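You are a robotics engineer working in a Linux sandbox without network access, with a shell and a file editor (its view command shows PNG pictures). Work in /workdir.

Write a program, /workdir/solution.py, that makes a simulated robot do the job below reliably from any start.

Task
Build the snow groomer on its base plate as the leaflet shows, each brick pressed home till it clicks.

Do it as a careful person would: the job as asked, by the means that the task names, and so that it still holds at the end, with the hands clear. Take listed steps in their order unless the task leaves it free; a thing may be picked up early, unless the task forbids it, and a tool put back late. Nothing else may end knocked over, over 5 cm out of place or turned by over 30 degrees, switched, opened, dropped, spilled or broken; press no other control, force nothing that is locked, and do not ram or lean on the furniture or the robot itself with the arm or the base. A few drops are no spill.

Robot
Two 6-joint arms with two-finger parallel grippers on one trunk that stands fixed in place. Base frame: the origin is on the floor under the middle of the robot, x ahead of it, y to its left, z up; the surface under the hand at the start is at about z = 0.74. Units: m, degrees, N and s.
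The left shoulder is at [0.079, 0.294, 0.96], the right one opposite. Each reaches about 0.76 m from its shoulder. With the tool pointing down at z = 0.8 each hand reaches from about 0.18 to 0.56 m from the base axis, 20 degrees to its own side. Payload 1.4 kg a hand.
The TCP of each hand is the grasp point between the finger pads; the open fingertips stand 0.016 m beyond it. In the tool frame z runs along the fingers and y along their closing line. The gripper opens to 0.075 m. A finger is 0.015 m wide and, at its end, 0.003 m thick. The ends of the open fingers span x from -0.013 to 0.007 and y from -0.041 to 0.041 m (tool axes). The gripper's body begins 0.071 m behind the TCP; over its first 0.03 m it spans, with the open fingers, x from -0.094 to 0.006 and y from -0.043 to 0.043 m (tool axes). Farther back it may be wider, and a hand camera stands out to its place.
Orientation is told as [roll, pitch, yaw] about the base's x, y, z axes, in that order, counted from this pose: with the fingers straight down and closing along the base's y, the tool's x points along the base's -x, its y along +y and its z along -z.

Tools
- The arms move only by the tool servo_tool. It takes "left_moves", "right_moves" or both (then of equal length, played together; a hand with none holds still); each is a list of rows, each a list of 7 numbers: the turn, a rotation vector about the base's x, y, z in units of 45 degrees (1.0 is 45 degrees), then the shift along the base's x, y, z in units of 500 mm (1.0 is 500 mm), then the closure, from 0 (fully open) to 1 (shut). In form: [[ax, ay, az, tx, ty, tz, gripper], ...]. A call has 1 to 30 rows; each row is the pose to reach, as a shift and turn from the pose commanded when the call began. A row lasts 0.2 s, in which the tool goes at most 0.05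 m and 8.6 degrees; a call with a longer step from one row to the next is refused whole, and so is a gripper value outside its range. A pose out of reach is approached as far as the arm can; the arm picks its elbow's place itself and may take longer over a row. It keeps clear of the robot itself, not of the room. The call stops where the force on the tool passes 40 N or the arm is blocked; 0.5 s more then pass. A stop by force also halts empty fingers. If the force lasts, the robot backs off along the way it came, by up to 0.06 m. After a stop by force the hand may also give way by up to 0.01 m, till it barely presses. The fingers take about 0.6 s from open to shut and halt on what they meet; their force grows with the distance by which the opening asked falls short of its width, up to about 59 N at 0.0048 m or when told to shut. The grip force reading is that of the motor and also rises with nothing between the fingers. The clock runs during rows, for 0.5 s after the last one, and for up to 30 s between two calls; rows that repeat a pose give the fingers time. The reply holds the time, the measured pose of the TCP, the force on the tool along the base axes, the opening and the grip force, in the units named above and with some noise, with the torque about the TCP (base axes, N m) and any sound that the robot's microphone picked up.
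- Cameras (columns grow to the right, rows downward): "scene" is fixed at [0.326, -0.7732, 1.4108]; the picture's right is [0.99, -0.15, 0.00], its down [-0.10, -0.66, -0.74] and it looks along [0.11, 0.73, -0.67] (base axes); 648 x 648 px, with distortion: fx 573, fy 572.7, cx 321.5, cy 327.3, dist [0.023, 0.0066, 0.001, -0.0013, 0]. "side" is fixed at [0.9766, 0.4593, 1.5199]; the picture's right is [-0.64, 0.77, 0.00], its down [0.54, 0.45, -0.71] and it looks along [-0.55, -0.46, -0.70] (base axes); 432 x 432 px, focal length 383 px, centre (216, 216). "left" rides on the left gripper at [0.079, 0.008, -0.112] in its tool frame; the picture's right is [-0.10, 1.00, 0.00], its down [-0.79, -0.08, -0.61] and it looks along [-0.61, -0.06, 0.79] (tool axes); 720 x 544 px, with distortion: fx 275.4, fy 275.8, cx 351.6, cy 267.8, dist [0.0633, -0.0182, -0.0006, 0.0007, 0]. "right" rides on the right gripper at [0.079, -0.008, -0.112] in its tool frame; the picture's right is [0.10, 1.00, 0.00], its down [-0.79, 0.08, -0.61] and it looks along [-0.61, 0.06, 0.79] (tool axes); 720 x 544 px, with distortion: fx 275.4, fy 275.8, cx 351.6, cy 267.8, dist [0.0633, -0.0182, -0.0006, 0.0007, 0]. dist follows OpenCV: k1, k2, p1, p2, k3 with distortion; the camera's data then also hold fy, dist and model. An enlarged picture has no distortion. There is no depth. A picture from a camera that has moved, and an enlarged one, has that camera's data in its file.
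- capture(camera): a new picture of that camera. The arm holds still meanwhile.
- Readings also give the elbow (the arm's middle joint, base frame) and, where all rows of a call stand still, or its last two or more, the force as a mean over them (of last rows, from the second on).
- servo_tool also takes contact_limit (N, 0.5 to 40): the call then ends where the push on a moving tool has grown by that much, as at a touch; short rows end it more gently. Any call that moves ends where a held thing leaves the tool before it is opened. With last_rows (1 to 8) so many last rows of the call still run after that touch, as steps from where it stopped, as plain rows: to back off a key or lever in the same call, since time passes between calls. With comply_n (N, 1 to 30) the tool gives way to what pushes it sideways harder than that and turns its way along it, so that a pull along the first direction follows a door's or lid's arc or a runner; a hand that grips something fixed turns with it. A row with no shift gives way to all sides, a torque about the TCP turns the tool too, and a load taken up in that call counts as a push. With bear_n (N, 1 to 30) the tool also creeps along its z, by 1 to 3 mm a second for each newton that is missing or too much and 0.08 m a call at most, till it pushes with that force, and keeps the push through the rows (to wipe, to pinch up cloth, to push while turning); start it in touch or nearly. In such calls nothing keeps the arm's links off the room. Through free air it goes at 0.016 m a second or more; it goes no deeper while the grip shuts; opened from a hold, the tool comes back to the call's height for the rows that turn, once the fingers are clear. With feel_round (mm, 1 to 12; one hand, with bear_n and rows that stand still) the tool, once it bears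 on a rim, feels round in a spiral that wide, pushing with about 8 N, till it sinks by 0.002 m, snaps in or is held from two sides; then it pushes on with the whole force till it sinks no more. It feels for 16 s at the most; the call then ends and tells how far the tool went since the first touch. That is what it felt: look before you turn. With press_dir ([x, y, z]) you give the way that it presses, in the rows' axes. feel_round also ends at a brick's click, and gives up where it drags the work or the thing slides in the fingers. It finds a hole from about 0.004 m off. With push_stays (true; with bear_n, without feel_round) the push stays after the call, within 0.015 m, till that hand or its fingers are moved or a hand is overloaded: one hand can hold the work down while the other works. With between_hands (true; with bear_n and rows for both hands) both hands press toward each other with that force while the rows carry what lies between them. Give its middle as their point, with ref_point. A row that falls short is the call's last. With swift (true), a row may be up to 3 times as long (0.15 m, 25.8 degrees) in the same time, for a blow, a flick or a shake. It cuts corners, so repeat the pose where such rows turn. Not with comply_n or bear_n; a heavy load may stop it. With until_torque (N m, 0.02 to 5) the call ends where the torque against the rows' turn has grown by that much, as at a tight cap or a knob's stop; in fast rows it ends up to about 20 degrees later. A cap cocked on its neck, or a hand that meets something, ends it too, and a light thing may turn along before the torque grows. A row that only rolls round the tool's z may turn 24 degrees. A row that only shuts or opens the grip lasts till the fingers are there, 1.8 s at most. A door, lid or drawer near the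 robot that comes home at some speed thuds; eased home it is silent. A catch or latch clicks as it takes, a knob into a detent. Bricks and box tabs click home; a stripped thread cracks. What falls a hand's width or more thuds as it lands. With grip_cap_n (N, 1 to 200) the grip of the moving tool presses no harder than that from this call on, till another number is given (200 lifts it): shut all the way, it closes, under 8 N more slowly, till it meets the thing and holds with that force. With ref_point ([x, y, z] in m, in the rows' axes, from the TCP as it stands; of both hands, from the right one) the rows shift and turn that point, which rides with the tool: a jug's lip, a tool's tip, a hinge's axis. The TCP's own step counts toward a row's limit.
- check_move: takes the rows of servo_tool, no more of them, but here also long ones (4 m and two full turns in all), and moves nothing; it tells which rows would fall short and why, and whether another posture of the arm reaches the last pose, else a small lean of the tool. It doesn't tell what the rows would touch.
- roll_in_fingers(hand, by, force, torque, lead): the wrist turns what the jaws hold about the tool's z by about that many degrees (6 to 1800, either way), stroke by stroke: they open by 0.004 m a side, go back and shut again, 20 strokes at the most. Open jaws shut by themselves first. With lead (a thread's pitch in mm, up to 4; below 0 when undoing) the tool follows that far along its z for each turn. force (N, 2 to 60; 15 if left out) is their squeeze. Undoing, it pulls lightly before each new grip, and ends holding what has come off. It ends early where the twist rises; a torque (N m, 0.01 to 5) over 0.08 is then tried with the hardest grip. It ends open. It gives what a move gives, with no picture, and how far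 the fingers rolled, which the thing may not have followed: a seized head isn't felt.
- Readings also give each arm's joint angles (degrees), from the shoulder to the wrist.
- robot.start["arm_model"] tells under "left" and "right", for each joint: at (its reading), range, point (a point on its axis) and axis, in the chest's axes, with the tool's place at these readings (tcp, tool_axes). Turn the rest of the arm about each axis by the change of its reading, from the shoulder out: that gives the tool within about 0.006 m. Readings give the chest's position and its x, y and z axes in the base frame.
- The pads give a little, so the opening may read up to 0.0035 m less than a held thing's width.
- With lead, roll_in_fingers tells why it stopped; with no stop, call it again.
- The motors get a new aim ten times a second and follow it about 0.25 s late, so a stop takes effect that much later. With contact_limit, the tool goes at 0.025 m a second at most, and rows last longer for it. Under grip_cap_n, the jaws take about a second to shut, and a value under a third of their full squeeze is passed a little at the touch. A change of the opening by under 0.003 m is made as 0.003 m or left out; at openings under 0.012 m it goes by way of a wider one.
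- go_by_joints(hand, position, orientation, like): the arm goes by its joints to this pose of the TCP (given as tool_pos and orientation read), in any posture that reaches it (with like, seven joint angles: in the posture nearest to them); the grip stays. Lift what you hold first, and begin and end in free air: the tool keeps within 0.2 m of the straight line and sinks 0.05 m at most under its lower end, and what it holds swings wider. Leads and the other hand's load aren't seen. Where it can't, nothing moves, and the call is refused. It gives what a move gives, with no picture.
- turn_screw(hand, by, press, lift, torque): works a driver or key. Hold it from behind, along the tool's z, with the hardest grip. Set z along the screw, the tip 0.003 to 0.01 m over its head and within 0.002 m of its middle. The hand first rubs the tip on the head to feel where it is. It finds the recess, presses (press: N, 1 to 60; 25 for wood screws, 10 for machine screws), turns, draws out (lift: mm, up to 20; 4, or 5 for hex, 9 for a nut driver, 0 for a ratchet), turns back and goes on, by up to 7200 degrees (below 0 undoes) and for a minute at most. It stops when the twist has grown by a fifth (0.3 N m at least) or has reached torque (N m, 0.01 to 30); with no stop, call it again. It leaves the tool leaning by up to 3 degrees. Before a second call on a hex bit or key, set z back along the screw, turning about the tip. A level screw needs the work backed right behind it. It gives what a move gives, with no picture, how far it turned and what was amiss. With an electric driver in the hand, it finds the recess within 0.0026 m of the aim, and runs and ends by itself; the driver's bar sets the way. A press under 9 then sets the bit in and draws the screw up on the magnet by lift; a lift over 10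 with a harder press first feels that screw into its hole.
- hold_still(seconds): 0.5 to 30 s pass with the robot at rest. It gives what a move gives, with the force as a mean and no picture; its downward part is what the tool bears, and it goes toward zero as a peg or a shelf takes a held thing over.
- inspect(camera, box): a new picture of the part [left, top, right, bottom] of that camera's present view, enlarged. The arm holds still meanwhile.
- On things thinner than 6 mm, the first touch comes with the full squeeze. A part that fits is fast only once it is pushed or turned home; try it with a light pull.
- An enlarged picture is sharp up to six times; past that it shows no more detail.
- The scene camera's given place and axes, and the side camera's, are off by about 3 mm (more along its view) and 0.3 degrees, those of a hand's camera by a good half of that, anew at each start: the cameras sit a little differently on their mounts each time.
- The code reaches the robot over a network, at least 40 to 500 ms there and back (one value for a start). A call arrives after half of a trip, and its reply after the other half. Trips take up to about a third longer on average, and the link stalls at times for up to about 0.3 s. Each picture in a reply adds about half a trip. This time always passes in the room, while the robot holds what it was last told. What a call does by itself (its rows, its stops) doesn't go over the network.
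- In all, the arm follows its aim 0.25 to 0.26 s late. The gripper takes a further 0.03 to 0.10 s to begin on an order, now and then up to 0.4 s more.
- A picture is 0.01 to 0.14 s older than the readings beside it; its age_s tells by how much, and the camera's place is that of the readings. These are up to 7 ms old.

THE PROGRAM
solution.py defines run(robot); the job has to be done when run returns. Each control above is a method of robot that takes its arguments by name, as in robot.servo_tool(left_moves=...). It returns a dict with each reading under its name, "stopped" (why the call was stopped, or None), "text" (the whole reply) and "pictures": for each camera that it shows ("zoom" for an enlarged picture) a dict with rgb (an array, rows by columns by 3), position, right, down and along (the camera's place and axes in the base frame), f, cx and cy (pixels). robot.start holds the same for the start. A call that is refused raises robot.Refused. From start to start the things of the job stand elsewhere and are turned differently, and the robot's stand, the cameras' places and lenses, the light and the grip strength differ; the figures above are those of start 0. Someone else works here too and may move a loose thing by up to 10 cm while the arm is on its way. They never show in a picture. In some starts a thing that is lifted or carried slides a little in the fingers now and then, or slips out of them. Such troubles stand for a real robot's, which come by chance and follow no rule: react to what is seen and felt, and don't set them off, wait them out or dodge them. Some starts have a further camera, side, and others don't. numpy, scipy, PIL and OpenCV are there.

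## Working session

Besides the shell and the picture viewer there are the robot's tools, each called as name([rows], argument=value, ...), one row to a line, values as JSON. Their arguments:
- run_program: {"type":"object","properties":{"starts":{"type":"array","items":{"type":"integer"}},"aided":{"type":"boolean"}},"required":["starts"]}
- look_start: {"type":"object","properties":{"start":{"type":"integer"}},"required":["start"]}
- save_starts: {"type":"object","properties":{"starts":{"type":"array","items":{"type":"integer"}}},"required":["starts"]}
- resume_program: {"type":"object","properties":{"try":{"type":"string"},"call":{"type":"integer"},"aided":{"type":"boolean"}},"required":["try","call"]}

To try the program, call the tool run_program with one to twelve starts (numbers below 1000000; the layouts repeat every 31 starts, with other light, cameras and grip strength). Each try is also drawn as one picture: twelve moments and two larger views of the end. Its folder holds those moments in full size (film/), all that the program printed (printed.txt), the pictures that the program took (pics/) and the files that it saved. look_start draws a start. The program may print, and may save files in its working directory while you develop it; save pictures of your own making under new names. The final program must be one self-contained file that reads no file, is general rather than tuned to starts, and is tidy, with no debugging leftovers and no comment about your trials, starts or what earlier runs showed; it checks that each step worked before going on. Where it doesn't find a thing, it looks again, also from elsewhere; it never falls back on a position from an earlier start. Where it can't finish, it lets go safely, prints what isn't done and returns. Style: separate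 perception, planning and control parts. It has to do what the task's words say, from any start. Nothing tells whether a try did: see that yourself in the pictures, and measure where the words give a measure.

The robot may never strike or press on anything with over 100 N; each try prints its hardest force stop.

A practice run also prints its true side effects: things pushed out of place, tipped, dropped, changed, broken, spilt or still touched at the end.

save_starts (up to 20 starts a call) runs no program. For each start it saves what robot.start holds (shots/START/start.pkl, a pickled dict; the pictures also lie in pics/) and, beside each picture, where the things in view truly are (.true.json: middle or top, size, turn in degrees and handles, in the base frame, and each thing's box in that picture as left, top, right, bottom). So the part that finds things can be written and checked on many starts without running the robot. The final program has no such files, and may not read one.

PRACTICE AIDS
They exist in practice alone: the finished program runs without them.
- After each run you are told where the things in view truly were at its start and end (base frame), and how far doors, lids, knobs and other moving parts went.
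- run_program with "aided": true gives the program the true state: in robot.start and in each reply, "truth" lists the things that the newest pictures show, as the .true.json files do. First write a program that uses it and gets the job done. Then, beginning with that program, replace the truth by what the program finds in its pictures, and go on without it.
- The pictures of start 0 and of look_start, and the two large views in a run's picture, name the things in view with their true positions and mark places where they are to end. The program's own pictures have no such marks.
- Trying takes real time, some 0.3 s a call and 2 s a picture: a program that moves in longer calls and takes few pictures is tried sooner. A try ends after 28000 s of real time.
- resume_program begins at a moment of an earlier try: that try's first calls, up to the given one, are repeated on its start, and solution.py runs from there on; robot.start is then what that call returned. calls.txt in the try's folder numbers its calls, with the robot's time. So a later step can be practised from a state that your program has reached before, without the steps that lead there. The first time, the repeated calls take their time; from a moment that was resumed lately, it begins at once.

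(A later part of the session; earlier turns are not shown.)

```bash
cd /workdir; echo == 164; awk -F'[][]' '$2+0>=590 && $2+0<=625' runs/037_start164/trace.txt | cut -c1-140; echo == 168;  awk -F'[][]' '$2+0>=326 && $2+0<=385' runs/037_start168/trace.txt | cut -c1-140; echo == 171;  awk -F'[][]' '$2+0>=275 && $2+0<=325' runs/037_start171/trace.txt | cut -c1-140
```

```text
== 164
[591]    E -0.1 1.1 7.9 0.0 -0.2 -0.2 | off 1.17 sc 0.79 0.73 F -2.7 -1.1 -0.1
[593]    E 0.4 0.9 7.8 0.1 -0.2 -0.2 | off 1.07 sc 0.79 0.73 F -0.3 -0.1 1.2
[595]    E 0.5 0.2 7.7 0.1 -0.2 -0.3 | off 0.56 sc 0.79 0.73 F -3.7 0.1 0.9
[595]    LAND 0.5 0.2 7.7 T2.0
[596]      n -0.2 0.0 -5.3 -> 0.7 0.2 2.9 lead 0.1 -0.9 -4.2 F 4.4
[597]    Et 0.1 -0.2 3.3 0.0 -0.0 -0.0 | off 0.25 sc 0.79 0.72 F 1.7 0.1 4.4
[598]    press 18 F -2.4 -1.0 17.8 T 0.02 -0.13 0.01
[599]       ~ {}  heard: click
[599]    press 30 F -2.1 -0.3 27.2 T 0.02 -0.46 -0.08
[599]    RELEASE full F -2.1 -0.3 27.2
[600]    press 12 F 3.8 1.9 12.9 T -0.33 0.58 0.03
[601]       ~ {}  heard: pop
[603]    model 0.73 -1.2 3.7 -0.2 -0.2 0.2 -0.1
[603]    DONE short 1 q [14. 46. 68. 68. 91. 92.]
[603] TAMP right [ 7.  0. 92.] -10/14t
[605]    model 0.74 -1.4 -0.2 -1.6 -0.3 0.3 0.2
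[609]    press 18 F 1.8 -2.2 20.3 T -0.13 0.01 0.03
[610]    press 30 F -1.7 -2.6 26.8 T -0.05 -0.13 -0.03
[611]    press 36 F 1.7 -0.7 34.0 T -0.03 -0.06 0.02
[612]       ~ {} the force on the tool passed its limit at 43 N (the readings are from after the stop)
[612]    press 46 F -1.1 -0.4 9.6 T -0.03 0.01 -0.03
[613]    ease F -0.6 -0.9 4.6 T -0.07 -0.05 -0.03
[615]    short 1
[615] TAMP right [ 8.  0. 92.] 10/14t
[617]    model 0.75 -0.9 -0.0 -1.3 -0.3 -0.1 0.1
[621]    press 18 F 1.5 0.6 16.3 T 0.02 0.08 0.02
[622]    press 30 F 0.7 -0.4 26.8 T 0.01 0.11 0.04
[623]    press 36 F -1.7 -0.5 34.6 T 0.09 0.01 0.01
[624]       ~ {} the force on the tool passed its limit at 44 N (the readings are from after the stop)
[624]    press 46 F 0.2 -0.5 16.0 T 0.04 0.0 0.02
[625]    ease F 0.5 0.8 1.7 T -0.03 -0.01 0.02
== 168
[326] STEP BUILD black 2x4 brick right 0/32 cost 0.4 from [ 0.552 -0.431] to [-0.016  0.032] t=548
[328]    near 0.84 1.7 -2.3 -2.0 -0.4 0.0 -0.0
[330]    near 0.86 0.5 -0.4 -0.0 0.0 -0.0 -0.0
[332]    shut 30.6 1.6 0.0 -0.2 0.1 0.1 0.2
[335]    held 0.80 0.4 1.7 0.3 0.0 -0.1 -0.2
[339]    model 0.76 2.5 0.7 -0.9 -0.1 -0.2 0.4
[339]    Ew -2.2 -3.9 36.6 0.3 -0.5 -1.1 | off 4.54 sc 0.80 0.76 F 1.8 1.5 -0.2
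[341]    E -0.1 -3.6 30.4 -0.0 0.2 0.1 | off 3.57 sc 0.80 0.73 F 0.9 0.3 0.3
[343]    E -0.2 -3.3 5.5 0.2 0.3 0.1 | off 3.31 sc 0.80 0.70 F -1.7 -1.2 0.4
[345]    E 0.7 -1.7 5.8 0.1 0.4 0.4 | off 1.94 sc 0.80 0.71 F -1.2 -0.8 0.8
[347]    E -0.0 0.2 5.5 0.1 0.3 0.6 | off 0.46 sc 0.80 0.72 F 1.7 0.5 -0.1
[347]    LAND -0.0 0.2 5.5 T2.0
[348]      n 0.0 0.0 -3.1 -> 0.6 0.2 3.6 lead -1.1 -0.0 1.3 F 0.4
[349]    Et 0.4 0.4 3.9 0.1 0.4 0.6 | off 0.80 sc 0.80 0.71 F 0.3 -0.3 0.4
[349]    rub aim 0.0 T2.0
[350]      n 1.7 -0.6 -0.6 -> 0.9 -0.1 3.7 lead 0.4 -0.4 1.1 F -0.4
[351]      n 1.2 0.0 -1.0 -> 1.2 0.1 3.0 lead 1.3 -0.6 0.8 F 2.9
[352]    Et 0.1 0.2 3.2 0.4 -0.1 0.1 | off 0.23 sc 0.80 0.71 F -2.8 -2.3 2.9
[353]      n -1.3 0.0 0.0 -> 0.4 -0.3 3.2 lead -0.0 -0.2 0.6 F 3.8
[354]    press 18 F -1.3 -1.5 16.7 T 0.05 -0.06 0.01
[355]    press 30 F -1.2 -0.4 28.5 T 0.24 0.07 0.0
[356]    Et 0.1 0.2 -0.2 0.4 0.5 -0.0 | off 0.18 sc 0.80 0.71 F -1.2 -0.4 28.5
[357]    press 36 F 3.6 0.1 30.5 T -0.08 0.5 -0.04
[358]    press 99 F -0.2 -1.4 33.8 T 0.22 -0.32 0.08
[359]    press 99 F -2.0 -1.8 36.9 T 0.14 0.01 0.01
[360]    press 99 F 3.2 -0.3 30.8 T -0.26 0.43 -0.11
[361]    press 99 F 2.4 -1.2 34.8 T -0.19 0.09 0.04
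[362]    press 99 F 0.4 -2.2 33.1 T 0.32 -0.35 0.0
[364]    held 0.68 0.0 0.0 0.6 0.0 0.0 -0.0
[364]    Et -0.0 0.2 -0.3 -0.1 0.3 0.0 | off 0.19 sc 0.68 0.72 F 0.4 -2.2 33.1
[364]    RELEASE full F 0.4 -2.2 33.1
[365]    press 12 F 1.1 -1.3 17.0 T 0.28 -0.3 0.02
[368]    model 0.75 -0.7 -10.5 -0.8 -0.1 -0.3 -0.0
[368]    DONE short 1 q [ 36.  42.  88.  53.  89. -70.]
[368] TAMP right [-23.  32.  47.] -10/14t
[371]    model 0.77 -2.2 -1.8 -0.6 -0.1 -0.4 -0.3
[375]    press 18 F 1.3 -2.5 22.5 T -0.19 -0.11 -0.02
[376]    press 30 F -0.2 -2.5 28.0 T -0.1 -0.14 -0.02
[377]    press 36 F 0.4 -0.6 30.3 T -0.04 -0.11 0.0
[378]       ~ {} the force on the tool passed its limit at 48 N (the readings are from after the stop)
[378]    press 46 F -0.9 -0.7 10.3 T 0.0 -0.08 -0.02
[379]    ease F -2.9 -2.1 2.9 T 0.05 -0.05 -0.03
[380]    short 1
[380] TAMP right [-16.  41.  47.] -10/14t
[382]    model 0.79 3.8 2.1 -1.7 0.4 -0.1 0.3
== 171
[275]    model 0.78 0.8 1.9 0.4 -0.2 -0.1 0.0
[275]    DONE short 0 q [ 6. 63. 47. 70. 92. 60.]
[275] STEP BUILD black 2x4 brick right 0/32 cost 0.2 from [ 0.387 -0.275] to [-0.016 -0.032] t=440
[277]    near 0.84 0.1 -1.3 2.2 -0.2 0.2 -0.7
[279]    near 0.86 -0.2 -0.1 -0.8 0.1 0.2 -0.0
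[281]    shut 30.5 -0.8 0.0 0.3 0.0 0.1 0.0
[283]    held 0.79 0.4 -0.2 0.5 -0.2 -0.1 -0.1
[285]    model 0.78 -0.1 -0.6 -0.4 -0.2 -0.1 0.0
[285]    Ew -1.5 0.1 37.7 -0.4 -0.4 0.3 | off 1.75 sc 0.79 0.78 F -3.0 0.5 0.4
[287]    E -2.6 1.2 28.4 0.2 0.3 -0.3 | off 3.04 sc 0.79 0.78 F -0.3 -0.5 0.8
[289]    E -1.0 1.2 7.1 -0.0 -0.2 -0.3 | off 1.63 sc 0.79 0.76 F 0.4 -0.8 0.1
[291]    E -1.1 1.3 7.0 0.0 -0.2 -0.2 | off 1.75 sc 0.79 0.75 F -0.5 -1.0 1.0
[293]    E -0.3 1.3 6.7 0.0 -0.3 -0.2 | off 1.32 sc 0.79 0.76 F -2.4 0.4 0.2
[295]    E -0.2 1.3 6.7 0.0 -0.2 -0.2 | off 1.33 sc 0.79 0.76 F -2.3 -0.4 0.9
[297]    E 0.0 1.0 6.5 -0.0 -0.2 -0.3 | off 1.03 sc 0.79 0.76 F -2.7 0.3 0.5
[299]    E 1.1 -0.2 7.1 -0.1 -0.4 -0.3 | off 1.22 sc 0.79 0.76 F -2.8 0.0 0.6
[299]    LAND 1.1 -0.2 7.1 T2.0
[300]      n -0.5 0.0 -4.7 -> 0.3 -0.4 3.5 lead -1.5 -0.3 0.0 F 1.6
[301]    Et 0.1 -0.2 3.4 0.0 -0.2 -0.1 | off 0.22 sc 0.79 0.76 F 1.1 0.2 1.6
[302]    press 18 F 0.7 -0.2 17.5 T -0.01 0.02 0.08
[303]    press 30 F 1.5 0.8 27.5 T -0.28 0.02 0.03
[304]    Et 0.1 -0.2 -0.2 0.2 -0.4 0.0 | off 0.18 sc 0.79 0.76 F 1.5 0.8 27.5
[305]    press 36 F 3.0 2.6 31.5 T -0.22 0.41 0.03
[306]    press 99 F -0.3 1.3 35.5 T 0.1 -0.33 0.01
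[307]    press 99 F 0.2 1.9 34.8 T 0.07 -0.14 -0.04
[308]    press 99 F 3.5 0.7 32.5 T -0.1 0.48 0.03
[309]    press 99 F 2.5 1.7 33.4 T 0.16 0.34 0.08
[310]    press 99 F 0.4 0.7 33.8 T -0.05 -0.38 -0.06
[312]    held 0.70 0.0 0.1 0.7 0.0 0.0 -0.0
[312]    Et 0.2 -0.1 -0.2 -0.3 -0.5 -0.0 | off 0.21 sc 0.70 0.77 F 0.4 0.7 33.8
[312]    RELEASE full F 0.4 0.7 33.8
[313]    press 12 F 4.5 1.7 17.5 T -0.24 0.22 0.04
[316]    model 0.77 -1.2 12.0 0.6 -0.2 -0.1 0.1
[316]    DONE short 1 q [ 8. 44. 85. 53. 92. 62.]
[316] TAMP right [ -9. -32.  47.] -10/14t
[318]    model 0.76 0.9 -1.7 -0.4 -0.3 0.1 -0.2
[322]    press 18 F 1.6 -1.5 21.7 T -0.14 -0.09 0.01
[323]    press 30 F 1.3 -1.8 29.4 T -0.08 -0.03 0.04
[324]    press 36 F 1.4 -0.2 31.4 T -0.09 0.03 0.01
[325]       ~ {} the force on the tool passed its limit at 43 N (the readings are from after the stop)
[325]    press 46 F -1.3 -1.0 9.8 T 0.0 0.02 -0.04
```

```bash
cd /workdir; ls; ls runs | tail -20; wc -l src/*.py
```

```text
__pycache__
bak
data
dev
exp
pics
runs
shots
solution.py
src
start0
view
035_start24
035_start26
035_start3
035_start5
036_start148
036_start157
036_start158
036_start159
036_start160
036_start161
036_start162
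036_start163
037_start164
037_start165
037_start166
037_start167
037_start168
037_start169
037_start170
037_start171
   184 src/a_geometry.py
   169 src/b_bricks.py
   260 src/c_vision.py
   386 src/d_survey.py
   138 src/e_calib.py
   213 src/f_plan.py
   549 src/g_grasps.py
   208 src/h_arm.py
   563 src/i_work.py
   265 src/j_job.py
  2935 total
# Notes
## Leaflet (same 15 bricks in all 31 layouts). Plate 12 (u) x 8 (v), pitch 16 mm, brick 19.2 high, plates 6.4, studs ~4.2
step2: grey 2x4 u0-1 v2-5 L0; yellow slope 2x4 u10-11 v2-5 L0 (studs u=10, slopes to +u)
step3: black slope 2x2 u7-8 v1-2 and v5-6 L0 (studs u=7)
step4: black 2x4 u3-6 v1-2 and v5-6 L0
step5: yellow 1x2 u7 v1-2, v5-6 L1; red 2x6 u5-6 v1-6 L1
step6: red 2x6 u3-4 v1-6 L1
step7: white 2x4 u5-6 v2-5 L2
step8: red plate 2x4 u5-6 v2-5 L3; red slope 2x4 u3-4 v2-5 L2 (studs u=4, slopes to -u)
step9: grey round 1x1 u4 v2 L3; orange round 2x2 u5-6 v3-4 L3+1/3
shots/N/ hold start.pkl + truth for layouts 0..30
```

```bash
cd /workdir; cat src/h_arm.py
```

```text
# ======================================================================================
# Control: moving and looking with one arm
# ======================================================================================

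class Mishap(Exception):
    """A step went wrong; what the world no longer knows has been struck from it."""


class Misjudged(Mishap):
    """A closer look has shown that the step can't be taken as planned."""


class Link:
    """Passes calls to the robot and keeps its newest readings."""

    def __init__(self, robot):
        self.robot, self.readings = robot, dict(robot.start)
        self.clicks = self.pops = 0     # a brick clicks as it goes home and pops if it comes loose again

    @property
    def bricks_home(self):
        return self.clicks - self.pops

    def call(self, name, **arguments):
        try:
            reply = getattr(self.robot, name)(**arguments)
        except self.robot.Refused as refusal:
            raise Mishap(f"the robot refused a call: {refusal}") from None
        self.readings.update(reply)
        heard = str(reply.get("heard", ""))
        self.clicks += heard.count("click")
        self.pops += heard.count("pop")
        return reply


def cut_short(reply):
    return bool(reply["stopped"]) or "out of reach" in reply["text"]


def zoom_box(view, points, least, most_zoom=5.5):
    """A box of the view's proportions round these points, no smaller than `least` pixels across."""
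    pixels = view.project(points).clip(0, view.size)
    low, high = pixels.min(0), pixels.max(0)
    share = np.clip(max(((high - low) / view.size).max(), least / view.size[0]), 1 / most_zoom, 1)
    half = view.size * share / 2
    middle = np.clip((low + high) / 2, half, view.size - half)
    return [int(round(edge)) for edge in np.r_[middle - half, middle + half]]


class Camera:
    def __init__(self, link, name):
        self.link, self.name = link, name
        self.lens = View(link.readings["pictures"][name])

    def look(self, points=None, least=0):
        """A new picture, enlarged round the points if any are given."""
        if points is None:
            return View(self.link.call("capture", camera=self.name)["pictures"][self.name])
        box = zoom_box(self.lens, points, least)
        return View(self.link.call("inspect", camera=self.name, box=box)["pictures"]["zoom"])


class Arm(Camera):
    """One arm and its camera. Poses given to it and told by it are true ones, as far as its errors are known."""

    ROW_SHIFT, ROW_TURN = 0.04, np.radians(7.5)
    STIFFNESS = np.array([300, 300, 200, 12, 12, 12])       # of the joints' motors, N m to a radian

    def __init__(self, link, name):
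        super().__init__(link, name)
        kinematics = Kinematics(link.readings["arm_model"][name], np.array(link.readings["chest position"]))
        self.read = self.reported               # the newest pose told by a reply or a picture
        self.command = self.read                # what that would be if nothing held the hand up
        self.skew, self.views = np.eye(4), 0    # by how much the pictures differ from the replies
        self.model = ArmModel(kinematics, inv(self.read) @ self.lens.told)
        self.closure = 0.0

    def __repr__(self):
        return self.name + " hand"

    def reading(self, what):
        return self.link.readings[f"{self.name}_{what}"]

    @property
    def reported(self):
        rotation = Rotation.from_euler("xyz", self.reading("orientation"), degrees=True).as_matrix()
        return frame(self.reading("tool_pos"), rotation @ TOOL_DOWN)

    @property
    def q(self):
        return np.radians(self.reading("joint angles"))[self.model.kinematics.used]

    @property
    def opening(self):
        return float(self.reading("opening"))

    @property
    def force(self):
        return np.array(self.reading("contact_force"))

    @property
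    def pose(self):
        return self.model.correction(self.q) @ self.read

    @property
    def aimed(self):
        """The true pose that the hand would have if nothing held it up."""
        return self.model.correction(self.q) @ self.command

    def as_read(self, pose):
        """What the readings will tell when the hand truly has this pose."""
        q = self.model.joints(pose)
        return inv(self.model.correction(self.q if np.isnan(q).any() else q)) @ pose

    def exerting(self, force, torque):
        """The command with which the soft motors push down with that force and turn with that torque about the TCP."""
        kinematics, q = self.model.kinematics, self.q
        give = kinematics.torques(q, np.r_[-force * UP, torque]) / self.STIFFNESS
        return displaced(self.read, displacement(kinematics.forward(q), kinematics.forward(q + give)))

    def exerted(self):
        """The command that accounts for the force and the torque that are read."""
        return self.exerting(max(self.force[2], 0), -np.array(self.reading("wrist_torque")))

    def pushing(self, force, point):
        """The command with which the hand pushes straight down through a point."""
        return self.exerting(force, np.cross(point - self.pose[:3, 3], -force * UP))

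    def play(self, commands, **options):
        """Sends a list of commands as the rows of one call. Where the robot changes the last, the load tells it."""
        steps = [displacement(self.command, command) for command in commands]
        rows = [[*np.degrees(step[3:]) / 45, *step[:3] / 0.5, self.closure] for step in steps]
        reply = self.link.call("servo_tool", **{self.name + "_moves": np.array(rows).tolist()}, **options)
        self.read = self.reported @ self.skew
        self.command = self.exerted() if cut_short(reply) or "bear_n" in options else commands[-1]
        return reply

    def rows_through(self, commands, row_shift, least=1):
        rows, start = [], self.command
        for goal in commands:
            distance, angle = gap(start, goal)
            count = int(np.ceil(max(distance / row_shift, angle / self.ROW_TURN, least)))
            rows += [between(start, goal, k / count) for k in range(1, count + 1)]
            start = goal
        return rows

    def steer(self, *goals, row_shift=ROW_SHIFT, **options):
        """Takes the command through the poses in straight lines; ends early where a call is cut short."""
        rows = self.rows_through([self.as_read(goal) for goal in goals], row_shift)
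        for first in range(0, len(rows), 30):
            reply = self.play(rows[first:first + 30], **options)
            if cut_short(reply):
                break
        return reply

    def move(self, *goals, **options):
        """Steers from free air, where the command counts as being where the hand is."""
        self.command = self.read
        return self.steer(*goals, **options)

    def lean(self, command):
        """Changes the push on what the hand rests on, and waits for the force to be read."""
        return self.play(self.rows_through([command], self.ROW_SHIFT, 4) + [command] * 2)

    def press(self, force, point):
        """Makes up what is missing of that force, straight down through a point."""
        more = displacement(self.pushing(max(self.force[2], 0), point), self.pushing(force, point))
        return self.lean(displaced(self.command, more))

    def shift_push(self, force, point):
        """Takes a firm push from where the torque shows it to be to another point."""
        return self.lean(displaced(self.command, displacement(self.exerted(), self.pushing(force, point))))

    def bear(self, force, rows):
        """Creeps down, for so many rows, till it pushes with that force."""
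        return self.play([self.command] * rows, bear_n=force, press_dir=(-UP).tolist())

    def set_opening(self, opening):
        """The opening that the next rows will ask for."""
        self.closure = float(np.clip(1 - opening / OPEN, 0, 1))

    def grip(self, opening):
        self.set_opening(opening)
        return self.play([self.command])

    def placed(self, view):
        """Puts a view of this hand's camera where it truly was."""
        view.tool = self.model.correction(view.q) @ view.read
        view.pose, view.leeway = view.tool @ self.model.true_mount, self.model.leeway
        return view

    def mounted(self, view):
        """Places a new view and marks what the hand hides in it."""
        mount = self.model.true_mount
        view.q, view.read = self.q, view.told @ inv(self.model.mount)
        self.read, self.views = view.read, self.views + 1
        self.skew = between(self.skew, inv(self.reported) @ view.read, 1 / self.views)
        self.placed(view)
        view.blockers = [hull_planes(apply(inv(mount), block)) for block in hand_blocks(self.opening, 0.001)]
        view.hand_mask = np.any([silhouette(view, apply(view.tool, block))
                                 for block in hand_blocks(self.opening, 0.004)], axis=0)
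        return view

    def look(self, points=None, least=0):
        self.lens.pose = self.pose @ self.model.true_mount
        return self.mounted(super().look(points, least))
```

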